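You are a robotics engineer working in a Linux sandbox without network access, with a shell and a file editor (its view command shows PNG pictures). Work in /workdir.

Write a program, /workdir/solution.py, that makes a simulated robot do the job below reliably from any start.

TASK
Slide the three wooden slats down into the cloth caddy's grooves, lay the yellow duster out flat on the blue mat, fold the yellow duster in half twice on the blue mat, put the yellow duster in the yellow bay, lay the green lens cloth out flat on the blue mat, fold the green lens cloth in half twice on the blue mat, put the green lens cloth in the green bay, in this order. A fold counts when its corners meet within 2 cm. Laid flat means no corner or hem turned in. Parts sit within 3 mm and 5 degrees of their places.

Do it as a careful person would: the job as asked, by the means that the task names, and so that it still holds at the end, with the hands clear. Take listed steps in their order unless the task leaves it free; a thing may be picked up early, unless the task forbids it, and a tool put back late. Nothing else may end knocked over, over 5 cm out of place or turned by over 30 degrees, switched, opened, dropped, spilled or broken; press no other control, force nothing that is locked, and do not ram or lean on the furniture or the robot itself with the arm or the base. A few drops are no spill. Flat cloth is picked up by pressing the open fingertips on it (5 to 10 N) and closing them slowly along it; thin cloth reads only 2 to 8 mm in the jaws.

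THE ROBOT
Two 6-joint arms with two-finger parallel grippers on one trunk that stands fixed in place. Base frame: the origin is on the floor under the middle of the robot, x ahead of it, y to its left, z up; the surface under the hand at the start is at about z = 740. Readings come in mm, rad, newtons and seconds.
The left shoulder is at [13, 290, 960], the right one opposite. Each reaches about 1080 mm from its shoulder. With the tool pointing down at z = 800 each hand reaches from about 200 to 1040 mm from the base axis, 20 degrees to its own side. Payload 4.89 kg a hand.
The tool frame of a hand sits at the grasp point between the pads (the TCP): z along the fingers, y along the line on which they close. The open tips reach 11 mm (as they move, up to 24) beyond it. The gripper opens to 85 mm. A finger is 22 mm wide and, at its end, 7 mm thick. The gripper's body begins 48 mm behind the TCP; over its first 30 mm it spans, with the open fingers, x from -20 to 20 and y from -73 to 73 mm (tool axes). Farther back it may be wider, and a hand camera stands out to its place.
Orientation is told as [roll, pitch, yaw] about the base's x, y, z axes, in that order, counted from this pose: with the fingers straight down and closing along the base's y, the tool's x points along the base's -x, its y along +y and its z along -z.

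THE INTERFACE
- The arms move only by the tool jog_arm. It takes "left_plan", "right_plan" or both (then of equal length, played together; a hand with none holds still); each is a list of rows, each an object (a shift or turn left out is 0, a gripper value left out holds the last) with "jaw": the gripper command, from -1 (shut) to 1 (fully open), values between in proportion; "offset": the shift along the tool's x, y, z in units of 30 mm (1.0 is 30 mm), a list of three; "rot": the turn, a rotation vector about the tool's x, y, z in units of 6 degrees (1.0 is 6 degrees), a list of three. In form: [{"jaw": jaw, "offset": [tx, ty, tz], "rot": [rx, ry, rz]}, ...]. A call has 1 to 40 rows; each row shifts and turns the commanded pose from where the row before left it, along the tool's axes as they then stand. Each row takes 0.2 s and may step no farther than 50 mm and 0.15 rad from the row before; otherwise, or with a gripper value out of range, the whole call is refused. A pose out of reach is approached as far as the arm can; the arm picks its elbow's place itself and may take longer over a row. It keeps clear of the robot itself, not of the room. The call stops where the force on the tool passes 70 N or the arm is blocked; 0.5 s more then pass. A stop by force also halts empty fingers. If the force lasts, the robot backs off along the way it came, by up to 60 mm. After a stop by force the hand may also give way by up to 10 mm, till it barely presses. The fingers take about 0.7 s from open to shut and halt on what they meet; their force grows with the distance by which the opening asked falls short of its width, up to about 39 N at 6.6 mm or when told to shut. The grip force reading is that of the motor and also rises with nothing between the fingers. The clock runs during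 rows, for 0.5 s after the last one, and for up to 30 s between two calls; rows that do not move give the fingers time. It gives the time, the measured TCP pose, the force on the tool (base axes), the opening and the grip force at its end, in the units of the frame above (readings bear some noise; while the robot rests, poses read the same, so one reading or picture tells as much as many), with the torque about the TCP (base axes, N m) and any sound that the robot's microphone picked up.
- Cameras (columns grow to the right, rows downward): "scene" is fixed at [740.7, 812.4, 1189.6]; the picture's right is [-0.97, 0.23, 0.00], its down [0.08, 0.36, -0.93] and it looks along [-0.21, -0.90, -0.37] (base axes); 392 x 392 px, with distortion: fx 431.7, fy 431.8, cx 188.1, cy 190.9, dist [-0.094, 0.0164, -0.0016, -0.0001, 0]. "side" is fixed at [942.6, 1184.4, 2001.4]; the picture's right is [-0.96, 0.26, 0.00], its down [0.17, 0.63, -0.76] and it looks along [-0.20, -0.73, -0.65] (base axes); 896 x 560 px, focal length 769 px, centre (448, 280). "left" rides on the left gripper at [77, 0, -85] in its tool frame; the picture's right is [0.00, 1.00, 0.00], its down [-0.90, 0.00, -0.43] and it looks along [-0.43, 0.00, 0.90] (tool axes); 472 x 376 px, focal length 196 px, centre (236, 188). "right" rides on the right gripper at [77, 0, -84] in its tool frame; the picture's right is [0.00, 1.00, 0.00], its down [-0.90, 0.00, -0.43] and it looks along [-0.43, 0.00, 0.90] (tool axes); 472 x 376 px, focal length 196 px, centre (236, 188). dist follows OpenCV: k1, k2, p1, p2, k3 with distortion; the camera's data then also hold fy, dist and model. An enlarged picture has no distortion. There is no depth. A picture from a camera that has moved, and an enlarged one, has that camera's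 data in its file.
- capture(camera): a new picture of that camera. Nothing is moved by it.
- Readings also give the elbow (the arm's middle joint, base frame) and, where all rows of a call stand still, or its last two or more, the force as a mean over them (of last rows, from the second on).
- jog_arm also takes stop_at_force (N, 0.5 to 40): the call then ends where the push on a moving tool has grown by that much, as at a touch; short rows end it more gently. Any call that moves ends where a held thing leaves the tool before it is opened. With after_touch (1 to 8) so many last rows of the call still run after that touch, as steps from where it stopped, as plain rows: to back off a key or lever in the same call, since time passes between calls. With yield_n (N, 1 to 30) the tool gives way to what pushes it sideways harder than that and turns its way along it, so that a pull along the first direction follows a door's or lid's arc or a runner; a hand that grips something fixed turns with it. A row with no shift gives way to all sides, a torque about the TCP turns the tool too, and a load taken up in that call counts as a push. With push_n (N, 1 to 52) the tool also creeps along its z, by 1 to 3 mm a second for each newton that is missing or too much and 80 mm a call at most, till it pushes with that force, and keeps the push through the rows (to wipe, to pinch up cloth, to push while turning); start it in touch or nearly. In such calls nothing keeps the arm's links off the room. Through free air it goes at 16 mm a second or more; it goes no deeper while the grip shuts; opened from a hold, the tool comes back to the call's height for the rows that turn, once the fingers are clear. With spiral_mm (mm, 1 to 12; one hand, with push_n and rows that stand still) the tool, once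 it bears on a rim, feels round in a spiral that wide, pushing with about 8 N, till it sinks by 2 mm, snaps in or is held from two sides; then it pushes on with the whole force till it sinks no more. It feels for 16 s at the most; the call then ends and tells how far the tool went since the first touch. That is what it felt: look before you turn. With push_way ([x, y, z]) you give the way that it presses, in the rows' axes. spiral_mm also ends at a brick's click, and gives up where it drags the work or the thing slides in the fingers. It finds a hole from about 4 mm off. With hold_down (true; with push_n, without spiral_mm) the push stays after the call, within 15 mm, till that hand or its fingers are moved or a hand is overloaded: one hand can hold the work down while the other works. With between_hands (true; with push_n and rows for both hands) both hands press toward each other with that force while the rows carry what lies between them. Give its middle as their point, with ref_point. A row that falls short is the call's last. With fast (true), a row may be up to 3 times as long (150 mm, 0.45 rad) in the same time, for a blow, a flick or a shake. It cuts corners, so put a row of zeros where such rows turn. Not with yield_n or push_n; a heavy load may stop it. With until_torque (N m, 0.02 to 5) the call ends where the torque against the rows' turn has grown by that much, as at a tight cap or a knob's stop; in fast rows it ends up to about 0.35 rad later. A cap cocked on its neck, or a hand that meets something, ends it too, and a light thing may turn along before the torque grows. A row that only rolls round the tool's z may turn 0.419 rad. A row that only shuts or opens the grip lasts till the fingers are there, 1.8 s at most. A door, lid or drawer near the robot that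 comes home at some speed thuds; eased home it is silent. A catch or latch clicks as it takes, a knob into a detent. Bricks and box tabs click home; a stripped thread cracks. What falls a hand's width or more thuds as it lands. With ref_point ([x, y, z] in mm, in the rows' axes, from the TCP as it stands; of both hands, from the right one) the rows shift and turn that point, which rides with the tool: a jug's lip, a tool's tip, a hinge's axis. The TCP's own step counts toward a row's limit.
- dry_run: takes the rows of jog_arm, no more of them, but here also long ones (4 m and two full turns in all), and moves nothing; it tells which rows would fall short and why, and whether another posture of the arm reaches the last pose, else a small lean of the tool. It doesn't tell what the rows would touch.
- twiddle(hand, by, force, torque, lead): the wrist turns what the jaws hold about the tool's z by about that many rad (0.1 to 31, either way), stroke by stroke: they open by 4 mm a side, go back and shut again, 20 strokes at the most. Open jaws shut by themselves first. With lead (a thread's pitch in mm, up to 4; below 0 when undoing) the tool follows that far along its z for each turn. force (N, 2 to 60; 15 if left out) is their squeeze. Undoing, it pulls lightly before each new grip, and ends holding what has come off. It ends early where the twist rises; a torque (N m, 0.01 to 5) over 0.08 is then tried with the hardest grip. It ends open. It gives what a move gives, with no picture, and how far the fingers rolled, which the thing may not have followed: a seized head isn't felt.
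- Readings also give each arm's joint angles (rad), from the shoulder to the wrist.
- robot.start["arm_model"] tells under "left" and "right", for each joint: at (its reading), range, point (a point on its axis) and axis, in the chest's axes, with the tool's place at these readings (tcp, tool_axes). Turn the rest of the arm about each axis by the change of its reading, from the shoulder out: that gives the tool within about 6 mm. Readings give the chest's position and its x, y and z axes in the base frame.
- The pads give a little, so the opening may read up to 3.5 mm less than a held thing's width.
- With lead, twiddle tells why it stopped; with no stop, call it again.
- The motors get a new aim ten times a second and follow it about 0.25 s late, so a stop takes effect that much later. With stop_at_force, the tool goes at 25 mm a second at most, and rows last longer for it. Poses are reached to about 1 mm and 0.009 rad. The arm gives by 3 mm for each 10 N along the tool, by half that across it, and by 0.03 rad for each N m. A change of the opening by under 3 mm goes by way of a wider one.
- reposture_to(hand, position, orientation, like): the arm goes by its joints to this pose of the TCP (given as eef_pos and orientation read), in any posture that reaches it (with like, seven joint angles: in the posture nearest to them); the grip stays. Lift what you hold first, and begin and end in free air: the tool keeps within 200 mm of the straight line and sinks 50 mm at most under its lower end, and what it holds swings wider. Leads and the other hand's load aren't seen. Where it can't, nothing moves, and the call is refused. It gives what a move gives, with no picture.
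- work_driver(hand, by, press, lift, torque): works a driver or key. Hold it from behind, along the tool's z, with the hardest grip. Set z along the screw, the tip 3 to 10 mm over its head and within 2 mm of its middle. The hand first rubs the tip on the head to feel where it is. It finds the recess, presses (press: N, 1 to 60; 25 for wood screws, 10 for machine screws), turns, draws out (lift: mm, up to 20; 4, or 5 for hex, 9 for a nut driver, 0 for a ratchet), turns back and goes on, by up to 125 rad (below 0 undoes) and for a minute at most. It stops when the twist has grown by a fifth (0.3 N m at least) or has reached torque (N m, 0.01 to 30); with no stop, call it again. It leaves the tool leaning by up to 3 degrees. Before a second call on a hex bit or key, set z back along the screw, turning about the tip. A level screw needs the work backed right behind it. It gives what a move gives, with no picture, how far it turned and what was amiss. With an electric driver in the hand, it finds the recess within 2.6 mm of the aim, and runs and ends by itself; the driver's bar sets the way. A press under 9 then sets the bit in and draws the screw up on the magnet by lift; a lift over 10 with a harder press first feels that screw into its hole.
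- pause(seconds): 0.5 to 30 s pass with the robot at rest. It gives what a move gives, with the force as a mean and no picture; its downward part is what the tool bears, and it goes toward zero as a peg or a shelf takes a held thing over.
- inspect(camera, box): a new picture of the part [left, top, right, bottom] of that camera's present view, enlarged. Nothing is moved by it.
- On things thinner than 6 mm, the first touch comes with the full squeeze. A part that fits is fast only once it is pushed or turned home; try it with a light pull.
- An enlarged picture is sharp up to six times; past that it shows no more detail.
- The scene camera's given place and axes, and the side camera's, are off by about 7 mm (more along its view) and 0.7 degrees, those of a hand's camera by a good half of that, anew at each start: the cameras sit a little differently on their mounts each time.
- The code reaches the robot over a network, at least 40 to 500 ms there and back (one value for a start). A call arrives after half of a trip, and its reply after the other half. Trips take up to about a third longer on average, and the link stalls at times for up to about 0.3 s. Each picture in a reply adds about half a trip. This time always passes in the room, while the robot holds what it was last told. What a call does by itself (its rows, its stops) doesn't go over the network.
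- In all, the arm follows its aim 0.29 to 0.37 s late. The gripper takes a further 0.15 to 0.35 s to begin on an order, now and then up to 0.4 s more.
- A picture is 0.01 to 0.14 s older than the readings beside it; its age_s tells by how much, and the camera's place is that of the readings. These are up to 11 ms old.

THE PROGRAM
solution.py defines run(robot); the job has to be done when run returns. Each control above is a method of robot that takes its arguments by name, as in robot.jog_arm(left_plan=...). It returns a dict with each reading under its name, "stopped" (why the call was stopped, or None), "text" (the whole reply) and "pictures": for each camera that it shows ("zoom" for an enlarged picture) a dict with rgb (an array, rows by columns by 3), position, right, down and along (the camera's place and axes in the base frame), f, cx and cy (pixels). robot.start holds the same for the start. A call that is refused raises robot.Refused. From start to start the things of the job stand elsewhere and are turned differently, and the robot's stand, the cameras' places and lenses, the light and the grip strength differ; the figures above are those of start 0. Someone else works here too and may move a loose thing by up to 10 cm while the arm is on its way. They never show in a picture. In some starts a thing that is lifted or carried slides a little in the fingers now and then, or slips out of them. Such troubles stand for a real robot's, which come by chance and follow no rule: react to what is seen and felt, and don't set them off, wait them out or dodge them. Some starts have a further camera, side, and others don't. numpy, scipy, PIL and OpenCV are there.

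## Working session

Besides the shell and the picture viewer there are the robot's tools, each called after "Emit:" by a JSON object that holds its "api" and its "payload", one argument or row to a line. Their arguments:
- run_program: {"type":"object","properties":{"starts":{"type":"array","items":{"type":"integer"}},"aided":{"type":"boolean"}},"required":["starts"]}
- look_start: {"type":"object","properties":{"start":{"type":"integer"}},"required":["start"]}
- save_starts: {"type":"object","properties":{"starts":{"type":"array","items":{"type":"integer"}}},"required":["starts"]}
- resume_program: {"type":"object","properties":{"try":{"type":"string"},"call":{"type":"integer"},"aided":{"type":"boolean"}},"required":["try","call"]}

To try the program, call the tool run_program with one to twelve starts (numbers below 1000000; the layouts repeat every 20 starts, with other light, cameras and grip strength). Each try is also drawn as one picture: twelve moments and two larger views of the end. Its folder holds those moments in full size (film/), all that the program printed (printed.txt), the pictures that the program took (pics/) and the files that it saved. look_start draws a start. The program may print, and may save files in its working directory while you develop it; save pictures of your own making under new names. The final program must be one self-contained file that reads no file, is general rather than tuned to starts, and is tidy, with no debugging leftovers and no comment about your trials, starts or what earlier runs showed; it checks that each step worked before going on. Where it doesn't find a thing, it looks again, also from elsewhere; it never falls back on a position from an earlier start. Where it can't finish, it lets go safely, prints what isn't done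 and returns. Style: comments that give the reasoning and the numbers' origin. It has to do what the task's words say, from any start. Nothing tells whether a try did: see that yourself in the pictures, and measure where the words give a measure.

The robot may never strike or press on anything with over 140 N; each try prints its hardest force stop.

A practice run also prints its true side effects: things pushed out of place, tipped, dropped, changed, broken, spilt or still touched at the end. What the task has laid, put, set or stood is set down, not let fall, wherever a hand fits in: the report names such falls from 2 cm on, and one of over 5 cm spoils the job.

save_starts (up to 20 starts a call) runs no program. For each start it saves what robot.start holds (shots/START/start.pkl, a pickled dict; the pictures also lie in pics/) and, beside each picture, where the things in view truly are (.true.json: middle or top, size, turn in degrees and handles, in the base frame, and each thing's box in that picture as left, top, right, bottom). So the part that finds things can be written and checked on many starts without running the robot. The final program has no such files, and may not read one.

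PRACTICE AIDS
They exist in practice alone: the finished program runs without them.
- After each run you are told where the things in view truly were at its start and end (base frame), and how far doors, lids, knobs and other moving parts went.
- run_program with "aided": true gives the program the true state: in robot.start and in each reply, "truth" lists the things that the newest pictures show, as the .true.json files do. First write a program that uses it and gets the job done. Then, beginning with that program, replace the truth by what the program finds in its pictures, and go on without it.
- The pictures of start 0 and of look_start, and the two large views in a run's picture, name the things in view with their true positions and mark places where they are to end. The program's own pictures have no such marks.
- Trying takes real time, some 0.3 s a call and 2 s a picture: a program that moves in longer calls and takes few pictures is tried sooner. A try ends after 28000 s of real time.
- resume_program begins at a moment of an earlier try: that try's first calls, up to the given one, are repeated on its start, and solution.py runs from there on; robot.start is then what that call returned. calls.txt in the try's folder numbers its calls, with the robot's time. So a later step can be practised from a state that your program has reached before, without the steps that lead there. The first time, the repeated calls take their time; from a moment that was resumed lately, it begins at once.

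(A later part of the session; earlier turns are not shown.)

```bash
cd /workdir; cat src/h_outline.py src/i_hold.py src/z_trace.py src/exp17.py; cat lc.sh lg.sh
```

```text
# ---------------------------------------------------------------- a cloth's outline

CLOTH_Z = TABLE_Z + 1.5             # the top of one layer
STEP = 2.0                          # an outline has a point every 2 mm


def shading(view, grid, z, inside):
    """Folds show as shading: the slope of log brightness within a mask, in % per mm."""
    rgb, _ = view.sample(view.project(grid.points(z)))
    weight = inside.astype(np.float32)
    light = np.log(rgb[..., :2].sum(axis=-1) + 5) * weight
    light = cv2.GaussianBlur(light, (0, 0), 1.6) / (cv2.GaussianBlur(weight, (0, 0), 1.6) + 1e-4)
    return 100 * np.hypot(*np.gradient(light, grid.cell))


class Corner:
    """A square, sharp corner of an outline: its tip, and the ways in which its two edges leave it."""

    def __init__(self, index, tip, edges, doubt):
        self.index, self.tip, self.edges, self.doubt = index, tip, edges, doubt


class Outline:
    """A cloth as seen from above: a map of it with 1 mm cells, and its rim, anticlockwise."""

    def __init__(self, view, grid, mask, unseen):
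        self.grid = grid
        self.view = view  #dev
        self.area = float(mask.sum()) * grid.cell ** 2
        self.middle = grid.xy(np.argwhere(mask).mean(axis=0))
        self.whole = not (grown(mask, 3) & unseen).any()
        self.depth = ndimage.distance_transform_edt(mask) * grid.cell
        contour = max(cv2.findContours(mask.astype(np.uint8), cv2.RETR_EXTERNAL, cv2.CHAIN_APPROX_NONE)[0], key=len)
        rim = ndimage.gaussian_filter1d(grid.xy(contour[:, 0, ::-1]), 1.5, axis=0, mode="wrap")
        if np.sum(rim[:, 0] * np.roll(rim[:, 1], -1) - rim[:, 1] * np.roll(rim[:, 0], -1)) < 0:
            rim = rim[::-1]
        rim = np.r_[rim, rim[:1]]
        length = np.r_[0, np.cumsum(np.linalg.norm(np.diff(rim, axis=0), axis=1))]
        marks = np.arange(0, length[-1], STEP)
        self.rim = np.stack([np.interp(marks, length, rim[:, k]) for k in (0, 1)], axis=1)
        self.shading = shading(view, grid, CLOTH_Z, self.depth > 3.5) * (self.depth > 5)
        self.corners = self.find_corners()

    def point(self, index):
        return self.rim[np.asarray(index) % len(self.rim)]

    def line(self, index, sense, first, last):
        """The straight line through the rim from `first` to `last` mm on: point, way, worst misfit."""
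        points = self.point(index + sense * np.arange(int(first / STEP), int(last / STEP) + 1))
        middle = points.mean(axis=0)
        along = np.linalg.svd(points - middle, full_matrices=False)[2][0]
        along = along * np.sign(along @ (points[-1] - points[0]))
        return middle, along, float(np.abs((points - middle) @ left_of(along)).max())

    def bend(self, reach):
        """How far the rim turns to the left at each point, between the chords `reach` mm to either side."""
        n = int(reach / STEP)
        ahead, behind = np.roll(self.rim, -n, axis=0) - self.rim, self.rim - np.roll(self.rim, n, axis=0)
        return wrap(np.arctan2(ahead[:, 1], ahead[:, 0]) - np.arctan2(behind[:, 1], behind[:, 0]))

    def unevenness(self, xy, radius):
        i, j = np.rint(self.grid.index(xy)).astype(int)
        n = int(radius / self.grid.cell)
        patch = np.s_[max(i - n, 0):i + n + 1, max(j - n, 0):j + n + 1]
        values = self.shading[patch][self.depth[patch] > 5]
        return float(np.percentile(values, 92)) if values.size > 30 else 9.0

    def find_corners(self):
        """A fold that runs out at the hem makes a corner too, but that is blunt, shaded and
        seldom square: each of these adds to the doubt."""
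        bend = self.bend(12)
        peaks = (bend > 0.8) & (bend == ndimage.maximum_filter1d(bend, 11, mode="wrap"))
        corners = []
        for i in np.flatnonzero(peaks):
            (p, a, off_a), (q, b, off_b) = (self.line(i, sense, 6, 28) for sense in (1, -1))
            angle = math.degrees(math.acos(np.clip(a @ b, -1, 1)))
            if abs(angle - 90) > 25:
                continue
            tip = p + a * np.linalg.solve(np.c_[a, -b], q - p)[0]
            parts = ((angle - 90) / 12, max(norm(tip - self.rim[i]) - 1.5, 0) / 2.5, max(off_a, off_b) / 2.0,
                     self.unevenness(tip + 16 * (a + b), 14) / 2.5)
            corners.append(Corner(int(i), tip, {1: a, -1: b}, norm(parts)))
        return corners

    def smooth_run(self, corner, sense, most):
        """How far the rim goes on from a corner without a kink."""
        bend = np.abs(self.bend(10))
        steps = np.arange(int(14 / STEP), int(most / STEP))
        kinks = np.flatnonzero(bend[(corner.index + sense * steps) % len(bend)] > 0.4)
        return STEP * steps[kinks[0]] + 6 if len(kinks) else most


def find_outline(view, colour, near, mat, caddy):
    """The largest patch of that colour round `near` that lies on the mat and outside the caddy."""
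    grid = Grid.around(near, 290, 1.0)
    points = grid.points(CLOTH_Z)
    label = view.classes_at(points)
    allowed = (mat.room(points) > -60) & (caddy.distance(points) > 0)
    # Seen aslant, the liners show beyond the caddy's walls.
    allowed &= caddy.distance(view.on_level(view.project(points), FLOOR_Z)) > 0
    parts = grid.blobs(opened(closed((label == colour) & allowed, 3), 3), 3000)
    if not parts:
        return None
    border = np.ones(grid.shape, bool)
    border[1:-1, 1:-1] = False
    return Outline(view, grid, ndimage.binary_fill_holes(parts[0]), (label == UNSEEN) | border)


class Quad:
    """The four straight hems that best fit an outline, anticlockwise; hem k runs from corner k to k + 1."""

    def __init__(self, outline):
        rim = outline.rim
        corners = cv2.boxPoints(cv2.minAreaRect(rim.astype(np.float32))).astype(float)
        if left_of(corners[1] - corners[0]) @ (corners[2] - corners[1]) < 0:
            corners = corners[::-1]
        slopes, shifts = (m.reshape(-1, 1) for m in np.meshgrid(np.linspace(-0.2, 0.2, 41), np.arange(-8.0, 36.0)))
        for _ in range(2):
            lines = []
            for a, b in zip(corners, np.roll(corners, -1, axis=0)):
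                along, length = unit(b - a), norm(b - a)
                s, d = (rim - a) @ along, (rim - a) @ left_of(along)
                near = (s > 0) & (s < length) & (d < 0.3 * length)
                off = d[near] - shifts - slopes * (s[near] - length / 2)
                # Cloth can be missing inside a hem's line but can't lie outside it.
                best = np.argmax(np.sum(np.exp(-(off / 2.5) ** 2) - 0.5 * (off < -5), axis=1))
                lines.append(((a + b) / 2 + shifts[best] * left_of(along), unit(along + slopes[best] * left_of(along))))
            corners = np.array([p + a * np.linalg.lstsq(np.c_[a, -b], q - p, rcond=None)[0][0]
                                for (p, a), (q, b) in zip(lines[-1:] + lines[:-1], lines)])
        self.corners, self.middle = corners, corners.mean(axis=0)
        steps = np.roll(corners, -1, axis=0) - corners
        self.sides = np.linalg.norm(steps, axis=1)
        self.along = steps / self.sides[:, None]
        self.inward = np.array([left_of(along) for along in self.along])
        self.skew = float(np.degrees(np.arcsin(np.abs(np.sum(self.along * np.roll(self.along, 1, axis=0), axis=1)).max())))
        # How far the rim stays away from each corner and from each hem, and how far it sticks out.
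        self.corner_gaps = np.array([np.linalg.norm(rim - c, axis=1).min() for c in corners])
        self.hem_gaps = np.array([max(np.linalg.norm(rim - (c + s * step), axis=1).min() for s in np.linspace(0.06, 0.94, 30))
                                  for c, step in zip(corners, steps)])
        self.excess = float(np.max([(c - rim) @ inward for c, inward in zip(corners, self.inward)]))

    def ends(self, k):
        """Hem k's two corners, each with the way along the hem from it."""
        return (self.corners[k], self.along[k]), (self.corners[(k + 1) % 4], -self.along[k])

    def hem_middle(self, k):
        return (self.corners[k % 4] + self.corners[(k + 1) % 4]) / 2

    def hem_toward(self, direction):
        return int(np.argmin(self.inward @ direction))


# ---------------------------------------------------------------- holding cloth

PINCH_GAP = 32.0                    # gathers a ridge 16 mm high
HEM_STRIP = 6.0                     # the cloth under the outer fingertip, which is 7 mm thick
PINCH_N, FIRM_N = 7.0, 10.0         # the task names 5 to 10 N; several layers get the most
SMOOTH_N = 4.0                      # enough for a fingertip to take the cloth along
HOVER = 35.0
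# Empty jaws read 0.3 mm at most and a pinched layer 1.5 mm or more; in between, a mere wisp is held.
HELD, WELL_HELD = 0.6, 1.25
LEANS = (0.0, 0.17, -0.17, 0.3, -0.3, 0.42, -0.42)


class Nip:
    """A place to pinch. The inner finger stays at `xy` and the outer one comes toward it along
    `closing`, so that the rest of the cloth isn't pulled. `inward` is square to the edge being held.
    The hand comes down from `swoop` aside; `lean`, if given, is how far it leans away from its partner."""

    def __init__(self, xy, closing, inward=None, gap=PINCH_GAP, force=PINCH_N, lean=None):
        self.xy, self.closing = np.array(xy, float), unit(closing)
        self.inward = self.closing if inward is None else unit(inward)
        self.gap, self.force, self.lean = gap, force, lean
        self.swoop = np.zeros(2)

    def fingertips(self):
        return self.xy + 3.5 * self.closing, self.xy - (self.gap + 3.5) * self.closing


class Hold:
    """One hand or two on an edge of cloth. The edge is square to `angle`, with the left hand at its
    left end and `middle` between the fingertips. Each hand has a twist from closing along `angle`
    and a lean that keeps both fingertips level; `pitch` leans both wrists along `angle`."""

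    def __init__(self, middle, angle, span, twist, lean, pitch=0.0):
        self.middle, self.angle, self.span = np.array(middle, float), angle, span
        self.twist, self.lean, self.pitch = twist, lean, pitch

    def but(self, **changes):
        return Hold(**{**vars(self), **changes})

    def at_height(self, height):
        return self.but(middle=at(self.middle, TABLE_Z + height))

    def toward(self, goal, s):
        def mix(a, b):
            return {h: mix(a[h], b[h]) for h in a} if isinstance(a, dict) else a + s * (b - a)
        return Hold(**{name: mix(value, vars(goal)[name]) for name, value in vars(self).items()})

    def pose(self, hand):
        """With no twist the camera is on the outside; a lean is toward the camera."""
        outward = self.angle + SIDE[hand] * math.pi / 2
        camera = outward + self.twist[hand]
        axes = tool_axes(camera + math.pi, self.lean[hand] * way(camera))
        return on_tips(self.middle + at(way(outward) * self.span / 2, 0),
                       turn(at(left_of(way(self.angle)), 0) * self.pitch) @ axes)

    def poses(self):
        return {hand: self.pose(hand) for hand in self.twist}


def between(holds, parts):
    return [a.toward(b, (k + 1) / parts) for a, b in zip(holds, holds[1:]) for k in range(parts)]


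class ClothHands:
    """Pinches, carries and lets go of cloth."""

    def __init__(self, site):
        self.site, self.arms = site, site.arms
        self.hold = self.nips = self.outer = self.open_poses = None

    def clear_of_caddy(self, pose, gap):
        """What of the fingers is lower than the caddy's top has to be outside it or inside a bay."""
        caddy = self.site.caddy
        local = np.array([(i * wide, j * (gap / 2 + thick), SHUT_TIP - height)
                          for i in (1, -1) for j in (1, -1) for height, wide, thick in FINGER_SHAPE])
        points = pose.p + local @ pose.axes.T
        outside = (caddy.distance(points) > 6) | (points[:, 2] > FLOOR_Z + SLAT_HIGH + 4)
        bay = min((caddy.bay(YELLOW), caddy.bay(GREEN)), key=lambda middle: norm(middle - pose.p[:2]))
        along, across = np.abs((points[:, :2] - bay) @ np.array([caddy.along, caddy.across]).T).T
        inside = (along < BAY / 2 - 3) & ((across < BAY / 2 - 2) | (points[:, 2] > RIM_Z + 3))
        return bool(outside.all() or np.all(outside | inside) and caddy.distance(pose.p) < 0)

    def possible(self, holds, gap=PINCH_GAP):
        rolls = {}
        for hold in holds:
            poses = hold.poses()
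            for hand, pose in poses.items():
                roll = Posture(hand, pose).roll
                if (not self.arms.can(hand, pose) or abs(roll - rolls.get(hand, roll)) > math.pi
                        or not self.clear_of_caddy(pose, gap)):
                    return False
                rolls[hand] = roll
            if len(poses) == 2 and Posture("left", poses["left"]).gap_to(Posture("right", poses["right"])) < 12:
                return False
        return len(rolls) == 2 or self.arms.best_rest(other(hand), [hold.pose(hand) for hold in holds])[1] > 15

    def holds_for(self, nips):
        """The ways to take these nips that the arms allow, the plainest first: each hand's nip, and the hold."""
        two, options = len(nips) == 2, []
        for hands in ([HANDS, HANDS[::-1]] if two else [("left",), ("right",)]):
            by_hand = dict(zip(hands, nips))
            line = by_hand["left"].xy - by_hand["right"].xy if two else left_of(nips[0].inward)
            angle = wrap(heading(line) - math.pi / 2)
            if two and abs(angle) > 2.2:    # the arms would cross
                continue
            middle = at(np.mean([nip.xy for nip in nips], axis=0), TABLE_Z)
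            for flips in itertools.product((0.0, math.pi), repeat=len(nips)):
                twist = {h: wrap(heading(by_hand[h].closing) - angle, math.pi) + flip for h, flip in zip(hands, flips)}
                allowed = [LEANS[:5 if two else 7] if nip.lean is None else [nip.lean * math.cos(flip)]
                           for nip, flip in zip(nips, flips)]
                for leans in itertools.product(*allowed):
                    hold = Hold(middle, angle, norm(line) * two, twist, dict(zip(hands, leans)))
                    cost = 3 * np.square(leans).sum() + 0.05 * sum(flips)
                    cost += 0.2 * abs(angle) if two else norm(middle - ARM_FOOT[hands[0]]) / 1500
                    options.append((cost, by_hand, hold))
        options.sort(key=lambda option: option[0])
        return ((by_hand, hold) for _, by_hand, hold in options
                if self.possible([hold, hold.at_height(80)], 2 * nips[0].gap))

    def go(self, holds, speed, **options):
        """Carries the hold through these. Returns why it stopped, or None."""
        path = between([self.hold] + list(holds), 3)
        self.hold = path[-1]
        return self.arms.move({h: [step.pose(h) for step in path] for h in self.hold.twist}, speed=speed, **options)

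    def holding(self, least=HELD):
        return all(self.arms.opening(hand) > least for hand in self.nips)

    def hover(self, nips, hold, path=()):
        self.nips, self.hold = nips, hold
        poses = hold.poses()
        self.outer = {h: -np.sign(poses[h].axes[:2, 1] @ nips[h].closing) for h in nips}
        self.open_poses = {h: poses[h].moved(at(-nips[h].closing * nips[h].gap / 2, 0)) for h in nips}
        self.arms.travel({h: pose.moved(at(nips[h].swoop, HOVER)) for h, pose in self.open_poses.items()}, over=880,
                         gaps={h: nips[h].gap for h in nips}, aside=True,
                         later=[step.pose(h) for step in path for h in nips])

    def press(self, force):
        arms = self.arms
        arms.move({h: pose.raised(4) for h, pose in self.open_poses.items()}, speed=60)
        arms.play({h: [arms.aim[h]] * 3 for h in self.nips}, push_n=force)

    def work_jaws(self, gaps, force):
        """Takes the jaws through these gaps, pressing down, while the inner fingers stay where they are.
        A ridge that gives way between them is told as a slip, which is no reason to stop."""
        arms = self.arms
        while all(gaps.values()):
            sideways = {h: self.outer[h] * unit(at(arms.aim[h].axes[:, 1], 0)) for h in gaps}
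            poses = {h: [arms.aim[h].moved(sideways[h] * (gap - arms.gap[h]) / 2) for gap in gaps[h]] for h in gaps}
            if SLIPPED not in (arms.play(poses, gaps, push_n=force) or ""):
                return
            gaps = {h: rest[arms.row + 1:] for h, rest in gaps.items()}

    def pinch(self):
        """Presses the open fingertips on the cloth, shuts them slowly and lifts a little. Tells whether all hold."""
        force = max(nip.force for nip in self.nips.values())
        self.press(force)
        # The gripper takes a step of under 3 mm by way of a wider opening, so no step is smaller.
        steps = int(min(nip.gap for nip in self.nips.values()) / 3.2)
        self.work_jaws({h: list(np.linspace(nip.gap, 0, steps + 1)[1:]) + [0.0] * 3 for h, nip in self.nips.items()}, force)
        before = [self.arms.opening(h) for h in self.nips]  #dev
        if self.holding(WELL_HELD):
            self.go([self.hold.but(middle=self.hold.middle + 25 * UP)], speed=80)
        note("pinched", list(self.nips), before, [self.arms.opening(h) for h in self.nips])  #dev
        return self.holding(WELL_HELD)

    def smooth_out(self, spread=0.0):
        """The pinch backward: the outer fingers draw the ridges flat. With `spread` the hands then
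        move apart by so much, since a taut hem can't stay turned in."""
        arms = self.arms
        if self.hold.middle[2] > TABLE_Z + 10:
            self.go([self.hold.at_height(6)], speed=80)
        arms.play({h: [arms.aim[h]] * 3 for h in self.nips}, push_n=SMOOTH_N)
        self.work_jaws({h: list(np.linspace(0, nip.gap + 2, 9)[1:]) + [nip.gap + 2] * 2 for h, nip in self.nips.items()}, SMOOTH_N)
        if spread:
            self.draw_apart(spread)
        self.withdraw()

    def draw_apart(self, distance):
        shift = at(left_of(way(self.hold.angle)) * distance / 2, 0)
        self.arms.move({h: self.arms.aim[h].moved(SIDE[h] * shift) for h in HANDS}, speed=20, still=1, push_n=SMOOTH_N)

    def let_go(self):
        self.arms.jaws(dict.fromkeys(self.nips, PINCH_GAP))
        self.withdraw()

    def withdraw(self):
        arms = self.arms
        arms.move({h: [arms.aim[h].raised(15), arms.aim[h].raised(70)] for h in self.nips}, speed=100)

    def stretch(self, most):
        """Draws the hands apart till the cloth is taut, and eases it by its stretch (about 1 N a mm)."""
        arms = self.arms
        self.go([self.hold.but(span=most)], speed=9, stop_at_force=3)
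        left, right = (arms.aim[h].backed(-SHUT_TIP).p for h in HANDS)
        pull = (arms.force("right") - arms.force("left")) @ unit(left - right) / 2
        self.hold = self.hold.but(span=norm(left - right))
        note("stretched", round(self.hold.span), round(pull, 1))  #dev
        self.go([self.hold.but(span=self.hold.span - max(pull, 0.0) - 4)], speed=60)

np.set_printoptions(precision=1, suppress=True, linewidth=200)
import time as _time, pickle as _pickle, os
_LOG = open('log.txt', 'w', buffering=1)
_T0 = _time.time()
_RIG = [None]
STOW_INSET = [34]
CAP = [1e9]
def trace(rig, plans, options):
    _RIG[0] = rig
    r = rig.reading
    if r['time_s'] > CAP[0]: raise TimeoutError('time cap')
    s = '   t=%.1f w=%.0f ' % (r['time_s'], _time.time() - _T0)
    for n in sorted(plans):
        h = n[:-5]
        s += '%s n%d p%s e%s F%s o%.1f | ' % (h[0], len(plans[n]), np.array(r[h + '_eef_pos']), rig.measured(h).p - rig.aim[h].p, rig.force(h), r[h + '_opening'])
    extra = [l[:260] for l in r['text'].split('\n') if not (l.startswith(('left_', 'right_', 'time_s', 'chest', 'stops so')) or 'joints allow' in l)]
    print(s, options or '', ' / '.join(extra), file=_LOG)
    e = ' '.join(extra)
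    if 'out of reach' in e or 'left the tool' in e or (r['stopped'] and 'as was asked' not in e): note('STOP', e[:150])
def note(*a):
    print('#t=%.0f' % (_RIG[0].reading['time_s'] if _RIG[0] else 0), *a, file=_LOG)
_KEPT = [0, None]
def keep(o, extra=(), colour=None):
    if _KEPT[1] is not o: _KEPT[0] += 1; o.number = _KEPT[0]; note('pic', _KEPT[0], true_cloth(colour))
    _KEPT[1] = o
    G = Grid.around(o.middle, 200, 1.0)
    rgb, _ = o.view.sample(o.view.project(G.points(741.5)))
    im = np.ascontiguousarray(np.clip(rgb * 1.15, 0, 255).astype(np.uint8)[..., ::-1])
    P = lambda xy: tuple(int(round(v)) for v in G.index(xy)[::-1])
    for p in extra: cv2.circle(im, P(p), 5, (255, 0, 255), 1)
    cv2.putText(im, 't=%.0f (%.0f,%.0f)' % (_RIG[0].reading['time_s'], *o.middle), (3, 395), cv2.FONT_HERSHEY_SIMPLEX, 0.5, (255, 255, 255), 1, cv2.LINE_AA)
    cv2.imwrite('o%02d.png' % o.number, im)
def shot(arms, hand, name, box):
    p = arms.robot.inspect(camera=hand, box=list(box))['pictures']['zoom']['rgb']
    _KEPT[0] += 1
    cv2.imwrite('o%02d_%s.png' % (_KEPT[0], name), np.clip(p[..., ::-1] * 1.3, 0, 255).astype(np.uint8))
def guarded(f):
    def run(robot):
        import traceback
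        try: f(Tap(robot))
        except Exception as e:
            note('EXC', traceback.format_exc()); print('EXC', repr(e)[:150])
    return run
_FIX = {}
def spy(arms, cam, point, half, name):
    c = arms.robot.start['pictures'][cam]
    d = np.array(point, float) - c['position']
    z = d @ c['along']; u = c['cx'] + c['f'] * (d @ c['right']) / z; v = c['cy'] + c['f'] * (d @ c['down']) / z
    r = c['f'] * half / z
    H, W = c['rgb'].shape[:2]; r = min(r, 150); u = np.clip(u, r + 1, W - r - 1); v = np.clip(v, r + 1, H - r - 1)
    try: p = arms.robot.inspect(camera=cam, box=[int(u - r), int(v - r), int(u + r), int(v + r)])['pictures']['zoom']['rgb']
    except Exception as e: return note('spy', repr(e))
    _KEPT[0] += 1
    cv2.imwrite('o%02d_%s.png' % (_KEPT[0], name), np.clip(p[..., ::-1] * 1.3, 0, 255).astype(np.uint8))
_TRUE = {}
_SLATS = []
class Tap:
    def __init__(s, r): s._r = r; s.start = r.start; s.Refused = r.Refused
    def __getattr__(s, n):
        def call(**k):
            r = getattr(s._r, n)(**k)
            for t in r.get('truth') or []:
                _TRUE[t['name']] = t
            sl = [t for t in r.get('truth') or [] if 'slat' in t['name']]
            if sl: _SLATS[:] = sl
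            return r
        return call
def true_slats():
    return [(t['centre'], t['yaw'], t['tilt']) for t in _SLATS]
def true_cloth(colour):
    t = _TRUE.get('yellow duster' if colour == YELLOW else 'green lens cloth')
    if not t or 'corners' not in t: return ''
    c = np.array(t['corners']); d = np.sort([norm(a - b) for a, b in itertools.combinations(c, 2)])
    return 'TRUE d%s z%s top %s' % (d.round().astype(int), (c[:, 2] - 740).round().astype(int), t.get('top_z', 0) - 740)
def keepview(view, points, text, name='v'):
    im = np.ascontiguousarray(np.clip(view.rgb * 1.3, 0, 255).astype(np.uint8)[..., ::-1])
    for p in view.project(points): cv2.circle(im, (int(p[0]), int(p[1])), 0, (255, 0, 255), -1)
    cv2.putText(im, text, (3, im.shape[0] - 8), cv2.FONT_HERSHEY_SIMPLEX, 0.8, (255, 255, 255), 2, cv2.LINE_AA)
    _KEPT[0] += 1
    cv2.imwrite('o%02d_%s.png' % (_KEPT[0], name), im)
def keepslat(views, slat):
    ims = []
    for v in views:
        im = np.ascontiguousarray(np.clip(v.rgb * 1.2, 0, 255).astype(np.uint8)[..., ::-1])
        cv2.polylines(im, [cv2.convexHull(np.rint(v.project(slat.corners())).astype(np.int32))], True, (255, 0, 255), 1)
        ims.append(im)
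    _KEPT[0] += 1
    cv2.imwrite('o%02d_fallen.png' % _KEPT[0], np.hstack(ims))
def start_number():
    return int(os.getcwd().split('start')[-1])
_run = run
def run(robot):
    CAP[0] = 720
    STOW_INSET[0] = (34, 44)[start_number() % 2]
    _run(robot)
run = guarded(run)
#!/bin/bash
# cloth notes, compact
./lg.sh $1 ${2:-150} | sed -n '/spot/,$p' | grep -v ' caddy \| stretched\| bare\|pic .* $' | sed "s/'left'/L/g; s/'right'/R/g; s/  */ /g; s/\[ /[/g; s/outline //; s/\. / /g; s/\.\]/]/g" | grep -v ' lay False\| lay True' | awk '/ pic /{p=$3; tr=$0; sub(/.*TRUE/,"",tr); next} {if(p!=""){print $0" <o"p tr">"; p=""} else print}'
#!/bin/bash
# notes only, short
grep '^#' /workdir/runs/$1/log.txt | sed 's/np.float64//g; s/array//g; s/\([0-9]\.[0-9][0-9]\)[0-9]*/\1/g' | cut -c2-${2:-200}
```

```bash
cd /workdir; cat src/a_base.py src/d_arms.py src/e_site.py; ls; ls -d */ 
```

```text
"""Fits three slats into a caddy, then lays out, folds twice and stows two cloths.

All seeing is done with the hand cameras, which are trued up on the caddy's liners. Lengths are in
mm and angles in rad, in the base frame.
"""
import itertools
import math
import re

import cv2
import numpy as np
from scipy import ndimage, optimize
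from scipy.spatial.transform import Rotation

HANDS = ("left", "right")
DOWN = np.diag([-1.0, 1.0, -1.0])   # tool axes at orientation [0, 0, 0]
UP = np.array([0.0, 0.0, 1.0])
ROW_S = 0.2                         # a row's duration
FULL_OPEN = 85.0
SLIPPED = "left the tool"           # how the robot tells that a held thing is gone


class Trouble(Exception):
    """A step that can't be finished; the message says what is wrong."""


def unit(v):
    v = np.asarray(v, float)
    return v / max(np.linalg.norm(v), 1e-9)


def norm(v):
    return float(np.linalg.norm(v))


def at(xy, z):
    return np.array([xy[0], xy[1], z], float)


def heading(v):
    return math.atan2(v[1], v[0])


def way(angle):
    return np.array([math.cos(angle), math.sin(angle)])


def left_of(v):
    return np.array([-v[1], v[0]])


def wrap(angle, period=2 * math.pi):
    return (angle + period / 2) % period - period / 2


def turn(rotvec):
    return Rotation.from_rotvec(rotvec).as_matrix()


def rotvec_between(a, b):
    """The turn from axes a to axes b, in a's own axes."""
    return Rotation.from_matrix(a.T @ b).as_rotvec()


def tool_axes(yaw=0.0, lean=(0.0, 0.0)):
    """Fingers down, turned by yaw; the wrist then leans over toward `lean`
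    (a level vector whose length is the angle)."""
    return turn([-lean[1], lean[0], 0.0]) @ turn([0.0, 0.0, yaw]) @ DOWN


def tip_length(opening):
    """How far the fingertips reach beyond the TCP: they swing on an arc, from
    11 mm when open to 24 mm when shut (the robot's description)."""
    return 24.0 - 13.0 * (opening / FULL_OPEN) ** 2.2


SHUT_TIP = tip_length(0.0)
HALF_FINGER = 11.0
# A finger's shape, read off the hand's picture: height over the tip, half width, thickness.
FINGER_SHAPE = np.array([(0, 11, 8), (15, 11, 8), (30, 11, 8), (38, 12, 13), (45, 20, 27), (52, 20, 32), (70, 20, 45)])


def on_tips(point, axes):
    """The pose in which the shut fingertips rest at `point`; leaning, they stand on a corner."""
    return Pose(point + UP * (HALF_FINGER * abs(axes[2, 0]) + 7 * abs(axes[2, 1])) - SHUT_TIP * axes[:, 2], axes)


class Pose:
    def __init__(self, p, axes):
        self.p = np.array(p, float)
        self.axes = np.array(axes, float)

    def moved(self, shift):
        return Pose(self.p + shift, self.axes)

    def backed(self, distance):
        return self.moved(-distance * self.axes[:, 2])

    def raised(self, dz):
        return self.moved(UP * dz)

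    def at_height(self, z):
        return Pose(at(self.p, z), self.axes)

    def toward(self, other, s):
        return Pose(self.p + s * (other.p - self.p),
                    self.axes @ turn(s * rotvec_between(self.axes, other.axes)))


class Rig:
    """The robot behind absolute poses: keeps the commanded pose of each hand
    and turns paths into rows."""

    def __init__(self, robot):
        self.robot = robot
        self.reading = robot.start
        self.aim = {h: self.measured(h) for h in HANDS}
        self.gap = dict.fromkeys(HANDS, FULL_OPEN)
        self.row = 0                # the row in which the last stopped move ended
        self.mount = {h: np.zeros(6) for h in HANDS}
        self.balance = {h: np.ones(3) for h in HANDS}

    def call(self, control, **arguments):
        try:
            return getattr(self.robot, control)(**arguments)
        except self.robot.Refused as refusal:
            self.aim = {h: self.measured(h) for h in HANDS}
            raise Trouble(f"{control} was refused: {refusal}") from None

    def measured(self, hand):
        r = self.reading
        return Pose(r[hand + "_eef_pos"],
                    Rotation.from_euler("xyz", r[hand + "_orientation"]).as_matrix() @ DOWN)

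    def opening(self, hand):
        return self.reading[hand + "_opening"]

    def force(self, hand):
        r = self.reading
        return np.array(r.get(hand + "_mean force", r[hand + "_wrist_force"]), float)

    def play(self, poses, gaps=None, **options):
        """Runs through one pose (and jaw gap) per row and hand. Returns why it stopped, or None."""
        gaps = gaps or {}
        count = max(len(v) for v in list(poses.values()) + list(gaps.values()))
        for first in range(0, count, 40):
            plans = {}
            for hand in set(poses) | set(gaps):
                rows = []
                for i in range(first, min(first + 40, count)):
                    row, now = {}, self.aim[hand]
                    if hand in poses:
                        nxt = poses[hand][min(i, len(poses[hand]) - 1)]
                        row["offset"] = (now.axes.T @ (nxt.p - now.p) / 30.0).tolist()
                        row["rot"] = (rotvec_between(now.axes, nxt.axes) / math.radians(6)).tolist()
                        self.aim[hand] = nxt
                    if hand in gaps:
                        self.gap[hand] = gaps[hand][min(i, len(gaps[hand]) - 1)]
                        row["jaw"] = float(np.clip(2 * self.gap[hand] / FULL_OPEN - 1, -1, 1))
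                    rows.append(row)
                plans[hand + "_plan"] = rows
            self.reading = self.call("jog_arm", **plans, **options)
            trace(self, plans, options)  #dev
            stopped = self.reading["stopped"]
            if not stopped and "out of reach" in self.reading["text"]:
                stopped = "a pose was out of reach"
            if stopped or "push_n" in options:
                self.aim.update({h: self.measured(h) for h in set(poses) | set(gaps)})
            if stopped:
                row = re.search(r"stopped in row (\d+)", self.reading["text"])
                self.row = first + (int(row.group(1)) if row else len(rows)) - 1
                self.gap.update({h: g[min(self.row, len(g) - 1)] for h, g in gaps.items()})
                return stopped
        return None

    def move(self, goals, speed=200.0, gaps=None, still=0, **options):
        """Each hand in `goals` goes through its list of poses, the hands keeping in step.
        The last rows slow down, since the arm misses its aim in proportion to its speed.
        If a held thing slips, the move goes on; the opening tells of it afterward."""
        paths = {h: [self.aim[h]] + (g if isinstance(g, list) else [g]) for h, g in goals.items()}
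        legs = len(next(iter(paths.values()))) - 1
        step = min(speed * ROW_S, 48.0)     # a row may go 50 mm and turn 0.15 rad
        cost = [max(max(norm(p[i + 1].p - p[i].p) / step,
                        norm(rotvec_between(p[i].axes, p[i + 1].axes)) / 0.145, 1e-6)
                    for p in paths.values()) for i in range(legs)]
        marks = np.concatenate([[0.0], np.cumsum(cost)])
        ease = [0.4, 0.15] if step > 12 else []
        steps = np.array([1.0] * max(1, math.ceil(marks[-1] - sum(ease))) + ease)
        along = np.interp(np.cumsum(steps) / steps.sum() * marks[-1], marks, np.arange(legs + 1))
        legs_at = np.minimum(along.astype(int), legs - 1)
        poses = {h: [p[k].toward(p[k + 1], s - k) for k, s in zip(legs_at, along)] + [p[-1]] * still
                 for h, p in paths.items()}
        stopped = self.play(poses, {h: [g] for h, g in (gaps or {}).items()}, **options)
        if stopped and SLIPPED in stopped:
            return self.move({h: p[min(self.row, len(p) - 1):] for h, p in poses.items()}, speed, gaps, **options)
        return stopped

    def jaws(self, gaps):
        return self.play({}, {h: [g] for h, g in gaps.items()})

    def settle(self, goals, within=1.0, tries=3):
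        """Takes out what the hands are off by, in free air."""
        for _ in range(tries):
            off = [h for h, g in goals.items()
                   if norm(self.measured(h).p - g.p) > within
                   or norm(rotvec_between(self.measured(h).axes, g.axes)) > 0.005 * within]
            if not off:
                return
            for h in off:
                self.aim[h] = self.measured(h)
            self.move({h: goals[h] for h in off}, speed=40)

    def look(self, hand, box=None, fingers=False):
        """A picture of that hand's camera: the part `box` enlarged, or the whole width of it,
        with or without the rows that show the fingers."""
        if box is None:
            picture = self.call("capture", camera=hand)["pictures"][hand]
        else:
            picture = self.call("inspect", camera=hand, box=list(box))["pictures"]["zoom"]
        return View(picture, self.mount[hand], box is None and not fingers, self.balance[hand])


# ---------------------------------------------------------------- the arms in the room

# Link sizes in mm, from robot.start["arm_model"]; the two arms are mirror images.
ARM_FOOT = {"left": np.array([60.0, 420.0, 960.0]), "right": np.array([60.0, -420.0, 960.0])}
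SIDE = {"left": 1.0, "right": -1.0}
UPPER_ARM, FOREARM, WRIST_ASIDE, WRIST_OUT, WRIST_TO_TCP = 425.0, 392.0, 134.0, 100.0, 242.0
ROLL_LIMIT = 2.85                   # the last joint ends at 2.97 rad
ARM_ROOM = 35.0                     # kept between the arms in free moves
SAFE_Z = 900.0                      # a hand at this height passes over all that is on the table
FREE_SPEED = 240.0                  # about the most that plain rows allow


def other(hand):
    return "right" if hand == "left" else "left"


class Posture:
    """Where an arm's links are when its tool has a given pose (elbow up)."""

    def __init__(self, hand, pose):
        foot, z = ARM_FOOT[hand], pose.axes[:, 2]
        wrist = pose.p - WRIST_TO_TCP * z
        d = (wrist - foot)[:2]
        self.heading = heading(d) + SIDE[hand] * math.asin(min(WRIST_ASIDE / max(norm(d), 1.0), 1.0))
        ahead = at(way(self.heading), 0)
        left = at(left_of(ahead), 0)
        outward = SIDE[hand] * left
        link = unit(np.cross(z, left))
        knuckle = wrist - WRIST_OUT * link + (WRIST_ASIDE - 7) * outward
        forward, height = (knuckle - foot) @ ahead, knuckle[2] - foot[2]
        span = math.hypot(forward, height)
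        bend = math.acos(np.clip((span ** 2 + UPPER_ARM ** 2 - FOREARM ** 2) / (2 * span * UPPER_ARM), -1, 1))
        rise = math.atan2(height, forward) + bend
        elbow = foot + UPPER_ARM * (math.cos(rise) * ahead + math.sin(rise) * UP)
        self.roll = math.atan2(np.cross(link, pose.axes[:, 0]) @ z, -link @ pose.axes[:, 0])
        # Nearly stretched the arm follows badly; folded up, the hand meets the upper arm.
        # Lower than the shoulders, the wrist must also stay ahead of the beam that carries them.
        self.spare = min(UPPER_ARM + FOREARM - 12 - span, forward - (150 if height < 120 else 110),
                         max(min(knuckle[0], wrist[0]) - 225, min(knuckle[2], wrist[2]) - 1000))
        camera = pose.p + pose.axes @ np.array([85.0, 0.0, -100.0])
        fingers = 45 * pose.axes[:, 1]
        self.capsules = [(foot - 138 * outward, elbow - 138 * outward, 62), (elbow - 150 * outward, elbow + 10 * outward, 62),
                         (elbow, knuckle, 48), (knuckle + 15 * outward, wrist - WRIST_OUT * link, 48),
                         (wrist - (WRIST_OUT + 15) * link, wrist, 46), (wrist - 20 * z, pose.p - 95 * z, 46),
                         (camera, pose.p + pose.axes @ np.array([-45.0, 0.0, -130.0]), 30),
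                         (pose.p - 65 * z - fingers, pose.p - 65 * z + fingers, 24), (pose.p - 60 * z, pose.p + 15 * z, 16)]

    def balls(self):
        s = np.linspace(0, 1, 9)[:, None]
        return (np.concatenate([a + s * (b - a) for a, b, _ in self.capsules]),
                np.repeat([r for _, _, r in self.capsules], len(s)))

    def gap_to(self, second):
        (p, r), (q, s) = self.balls(), second.balls()
        return float(np.min(np.linalg.norm(p[:, None] - q[None], axis=2) - r[:, None] - s[None]))


class Arms(Rig):
    """Free moves that keep off the wall, the other arm and the wrist's end stop."""

    def __init__(self, robot):
        super().__init__(robot)
        self.mat = None

    def wall_gap(self, posture):
        """A wall rises some 35 mm beyond the mat's right end: the arms stay over the mat."""
        if self.mat is None:
            return math.inf
        points, radii = posture.balls()
        return float(np.min((points[:, :2] - self.mat.middle) @ self.mat.along - radii)) + self.mat.long / 2 + 10

    def can(self, hand, *poses):
        postures = [Posture(hand, pose) for pose in poses]
        return all(p.spare > 0 and abs(p.roll) < ROLL_LIMIT and self.wall_gap(p) > 0 for p in postures)

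    def rest_poses(self, hand):
        places = ((430, 480, 1080), (330, 560, 1180)) if hand == "left" else (
            (430, -310, 1080), (330, -340, 1200), (720, -340, 1120))
        poses = [Pose(p, tool_axes()) for p in places]
        return [pose for pose in poses if self.can(hand, pose)] or poses[:1]

    def best_rest(self, idle, poses):
        """Where the idle hand can wait while the other goes through these poses, and the room left."""
        postures = [Posture(other(idle), pose) for pose in poses]
        rooms = [(rest, min(Posture(idle, rest).gap_to(p) for p in postures)) for rest in self.rest_poses(idle)]
        return max(rooms, key=lambda pair: min(pair[1], 2 * ARM_ROOM))

    def route(self, hand, goal, over):
        """Up to the height `over`, across and down, rolling the way that the wrist allows and
        bowing outward where the straight way would fold the arm up too far."""
        start = self.aim[hand]
        first = start.at_height(max(start.p[2], over))
        last = goal.at_height(max(goal.p[2], over))
        middle = first.toward(last, 0.5)
        rolls = [Posture(hand, pose).roll for pose in (first, last)]
        if abs(rolls[1] - rolls[0]) > 2.0 or norm(rotvec_between(first.axes, last.axes)) > 2.0:
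            middle.axes = middle.axes @ turn([0, 0, Posture(hand, middle).roll - sum(rolls) / 2])
        middle = max((middle.moved((bow, 0, 0)) for bow in (0, 60, 120)), key=lambda pose: min(
            0, *(Posture(hand, pose.toward(end, s)).spare for end in (first, last) for s in (0, 0.5))))
        return [first, middle, last, goal]

    def route_gap(self, routes):
        paths = {h: [self.aim[h]] + routes.get(h, [self.aim[h]] * 4) for h in HANDS}
        return min(Posture("left", paths["left"][i].toward(paths["left"][i + 1], s))
                   .gap_to(Posture("right", paths["right"][i].toward(paths["right"][i + 1], s)))
                   for i in range(4) for s in (0.33, 0.67, 1.0))

    def go_home(self):
        """Each hand goes back to its own side, first the one that has more room to do so."""
        routes = {h: self.route(h, self.rest_poses(h)[0], SAFE_Z) for h in HANDS}
        for hand in sorted(HANDS, key=lambda h: -self.route_gap({h: routes[h]})):
            if self.move({hand: routes[hand]}) and self.aim[hand].p[2] > SAFE_Z - 40:
                self.reading = self.call("reposture_to", hand=hand, position=routes[hand][-1].p.tolist(),
                                         orientation=[0.0, 0.0, 0.0], like=list(self.robot.start[hand + "_joint angles"]))
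                self.aim[hand] = self.measured(hand)

    def travel(self, goals, over=SAFE_Z, gaps=None, still=0, aside=False, later=()):
        """Takes hands through free air. A hand that has no goal makes room if it is in the way, or
        if `aside` asks for that; it then also keeps clear of the other hand's `later` poses."""
        for attempt in range(3):
            routes = {h: self.route(h, g, over) for h, g in goals.items()}
            if len(goals) == 1 and (aside or self.route_gap(routes) < ARM_ROOM):
                hand, = goals
                idle = other(hand)
                routes[idle] = self.route(idle, self.best_rest(idle, routes[hand] + list(later))[0], SAFE_Z)
                if self.route_gap(routes) < ARM_ROOM:
                    self.move({idle: routes.pop(idle)}, speed=FREE_SPEED)
            elif attempt == 0 and self.route_gap(routes) < 0:
                self.go_home()
                continue
            stopped = self.move(routes, speed=FREE_SPEED, gaps=gaps, still=still)
            if not stopped or all(norm(self.aim[h].p - g.p) < 4 for h, g in goals.items()):
                return
            note("TRAVEL STOPPED", stopped)  #dev
            self.go_home()
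        raise Trouble("a free move was stopped: " + stopped)

    def view_pose(self, hand, target, height, yaws=(0.0,), aslant=(0.0, 0.0)):
        """A pose from which the point `target` is in the middle of the band that the fingers
        leave free. That middle lies 6 degrees ahead of the tool's z; the camera sits 77 mm
        behind the TCP and 85 mm above it. What is too far or too near is looked at aslant."""
        homeward = unit(ARM_FOOT[hand][:2] - target[:2])
        for slant, yaw, toward in itertools.product((0.0, 0.15, 0.3, 0.45, 0.6), yaws,
                                                    (homeward, -homeward, np.array([0.0, -SIDE[hand]]))):
            axes = tool_axes(yaw, aslant + slant * toward)
            ray = axes @ np.array([-0.105, 0.0, 1.0])
            pose = Pose(target + ray * height / ray[2] - axes @ np.array([77.0, 0.0, -85.0]), axes)
            if self.can(hand, pose):
                return pose
        return None

    def look_at(self, target, height, hands=HANDS, box=MIDDLE_BOX, **manner):
        """A view of `target` by the nearest of these hands that can get one."""
        for hand in sorted(hands, key=lambda h: norm((target - ARM_FOOT[h])[:2])):
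            pose = self.view_pose(hand, target, height, **manner)
            if pose is not None:
                self.travel({hand: pose}, still=1, aside=True)
                return self.look(hand, box)
        raise Trouble("no hand can look there")

    def clear_hands(self):
        """Lowers whatever is still held till it touches down, lets go and takes both hands away."""
        full = [h for h in HANDS if self.gap[h] == 0 and self.opening(h) > 0.6]
        if full:
            self.move({h: self.aim[h].at_height(TABLE_Z + SHUT_TIP) for h in full}, speed=25, stop_at_force=5)
            self.jaws({h: min(self.opening(h) + 20, FULL_OPEN) for h in full})
        self.go_home()


# ---------------------------------------------------------------- the work place

class Site:
    """Finds the mat and the caddy, and trues the hand cameras up on the caddy's liners."""

    def __init__(self, arms):
        self.arms = arms
        self.mat = self.caddy = None
        self.views = {h: [] for h in HANDS}

    def all_views(self):
        return self.views["left"] + self.views["right"]

    def survey(self, height=1120.0):
        """Both hands look down on the table from near and from far."""
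        self.views = {h: [] for h in HANDS}
        rows = (400.0, 690.0) if self.mat is None else (self.mat.middle[0] - 90, min(self.mat.middle[0] + 130, 740))
        for x in rows:
            self.arms.travel({h: Pose((x, 200 * SIDE[h], height), tool_axes()) for h in HANDS},
                             gaps=dict.fromkeys(HANDS, FULL_OPEN), still=1)
            for hand in HANDS:
                self.views[hand].append(self.arms.look(hand))
        return self.all_views()

    def locate(self):
        for height in (1120.0, 1200.0, 1050.0):
            views = self.survey(height)
            self.mat = self.arms.mat = find_mat(views)
            self.caddy = self.mat and find_caddy(views, self.mat)
            if self.caddy is not None and self.calibrate():
                self.mat = self.arms.mat = find_mat(views) or self.mat
                return
        raise Trouble("the mat with the caddy wasn't found")

    def calibrate(self):
        """Views from opposite sides part the camera's offset from the caddy's place; views from
        its two ends part the camera's twist from the caddy's."""
        arms, quarter = self.arms, math.pi / 2
        views = {h: list(self.views[h]) for h in HANDS}
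        spots = {"left": ((0, -quarter, 290), (-60, 0, 380)),
                 "right": ((90, quarter, 240), (-90, quarter, 240), (0, 0, 400), (-90, -quarter, 240), (90, -quarter, 240))}
        for hand in HANDS:
            for along, yaw, height in spots[hand]:
                pose = arms.view_pose(hand, at(self.caddy.middle + along * self.caddy.along, FLOOR_Z), height, (yaw,))
                if pose is not None:
                    arms.travel({hand: pose}, still=2)
                    views[hand].append(arms.look(hand))
        for hand in ("right", "left"):
            caddy, mount, scatter = fit_caddy(self.caddy, views[hand], arms.mount[hand], hand == "right", True)
            note("calibrated", hand, caddy.middle, round(math.degrees(caddy.angle), 2), mount[:3], np.degrees(mount[3:]), round(scatter, 2))  #dev
            # Six times the stated error of a mount can only be a false fit.
            if scatter > 0.8 or norm(mount[:3]) > 25 or norm(mount[3:]) > 0.04:
                return False
            self.caddy, arms.mount[hand] = caddy, mount
            # The floor between the liners is the white that takes out each camera's colour cast.
            strip = np.c_[caddy.middle + np.linspace(-50, 50, 21)[:, None] * caddy.across, np.full(21, FLOOR_Z)]
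            whites = [rgb[inside] for rgb, inside in (v.sample(v.project(strip[None])) for v in views[hand])]
            white = np.median(np.concatenate(whites), axis=0)
            gain = np.clip(white[1] / white * np.exp([0.03, 0.0, -0.11]), 0.8, 1.25)
            arms.balance[hand] = arms.balance[hand] * gain
            for view in views[hand]:
                view.rgb *= gain.astype(np.float32)
        return True

    def check_caddy(self, view, colours=(YELLOW, GREEN)):
        """Brings the caddy's place up to date from a view of the right hand. False if it isn't there."""
        caddy, _, scatter = fit_caddy(self.caddy, [view], self.arms.mount["right"], colours=colours)
        note("caddy", caddy.middle, round(math.degrees(caddy.angle), 2), round(scatter, 2))  #dev
        if scatter < 0.6:
            self.caddy = caddy
        return scatter < 0.6

    def see_caddy(self, place, height, colours=(YELLOW, GREEN), yaw=0.0):
        """Looks down on the spot `place` mm along the caddy and brings the caddy's place up to date
        from the liners of these colours. If it has been moved, it is sought from higher up."""
        for above in (560, 640, None):
            view = self.arms.look_at(at(self.caddy.middle + place * self.caddy.along, FLOOR_Z), height,
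                                     ("right",), None, yaws=(yaw, 0.0))
            if self.check_caddy(view, colours):
                return view
            if above:
                wide = self.arms.look_at(at(self.caddy.middle, FLOOR_Z), above, ("right",), None, yaws=(-math.pi / 2, 0.0))
                self.caddy = find_caddy([wide], self.mat) or self.caddy
        raise Trouble("the caddy wasn't found again")

    def free_map(self, *ignored):
        """How far each spot of WHOLE_TABLE is from the things of the last survey, leaving out those
        of the `ignored` colours. The mat's edge counts less and the caddy more than other things."""
        points = WHOLE_TABLE.points(TABLE_Z)
        on_mat = self.mat.room(points)
        label = WHOLE_TABLE.classes(self.all_views(), TABLE_Z)
        things = opened(~np.isin(label, (MAT, UNSEEN) + ignored), 7) & (on_mat > 15)
        things[0, 0] = True
        return np.minimum.reduce([on_mat + 25, self.caddy.distance(points) - 15,
                                  ndimage.distance_transform_edt(~things) * WHOLE_TABLE.cell])
__pycache__
dev.py
fake.py
last.sh
lc.sh
lg.sh
lint.py
mk.sh
mont.py
pics
probe.pkl
runs
shots
solution.py
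src
src_v1
src_v2
src_v3
start0
stats.py
t1.py
t10.py
t11.py
t12.py
t13.py
t14.py
t2.py
t3.py
t4.py
t5.py
t6.py
t7.py
t8.py
t9.py
v
__pycache__/
pics/
runs/
shots/
src/
src_v1/
src_v2/
src_v3/
start0/
v/
```

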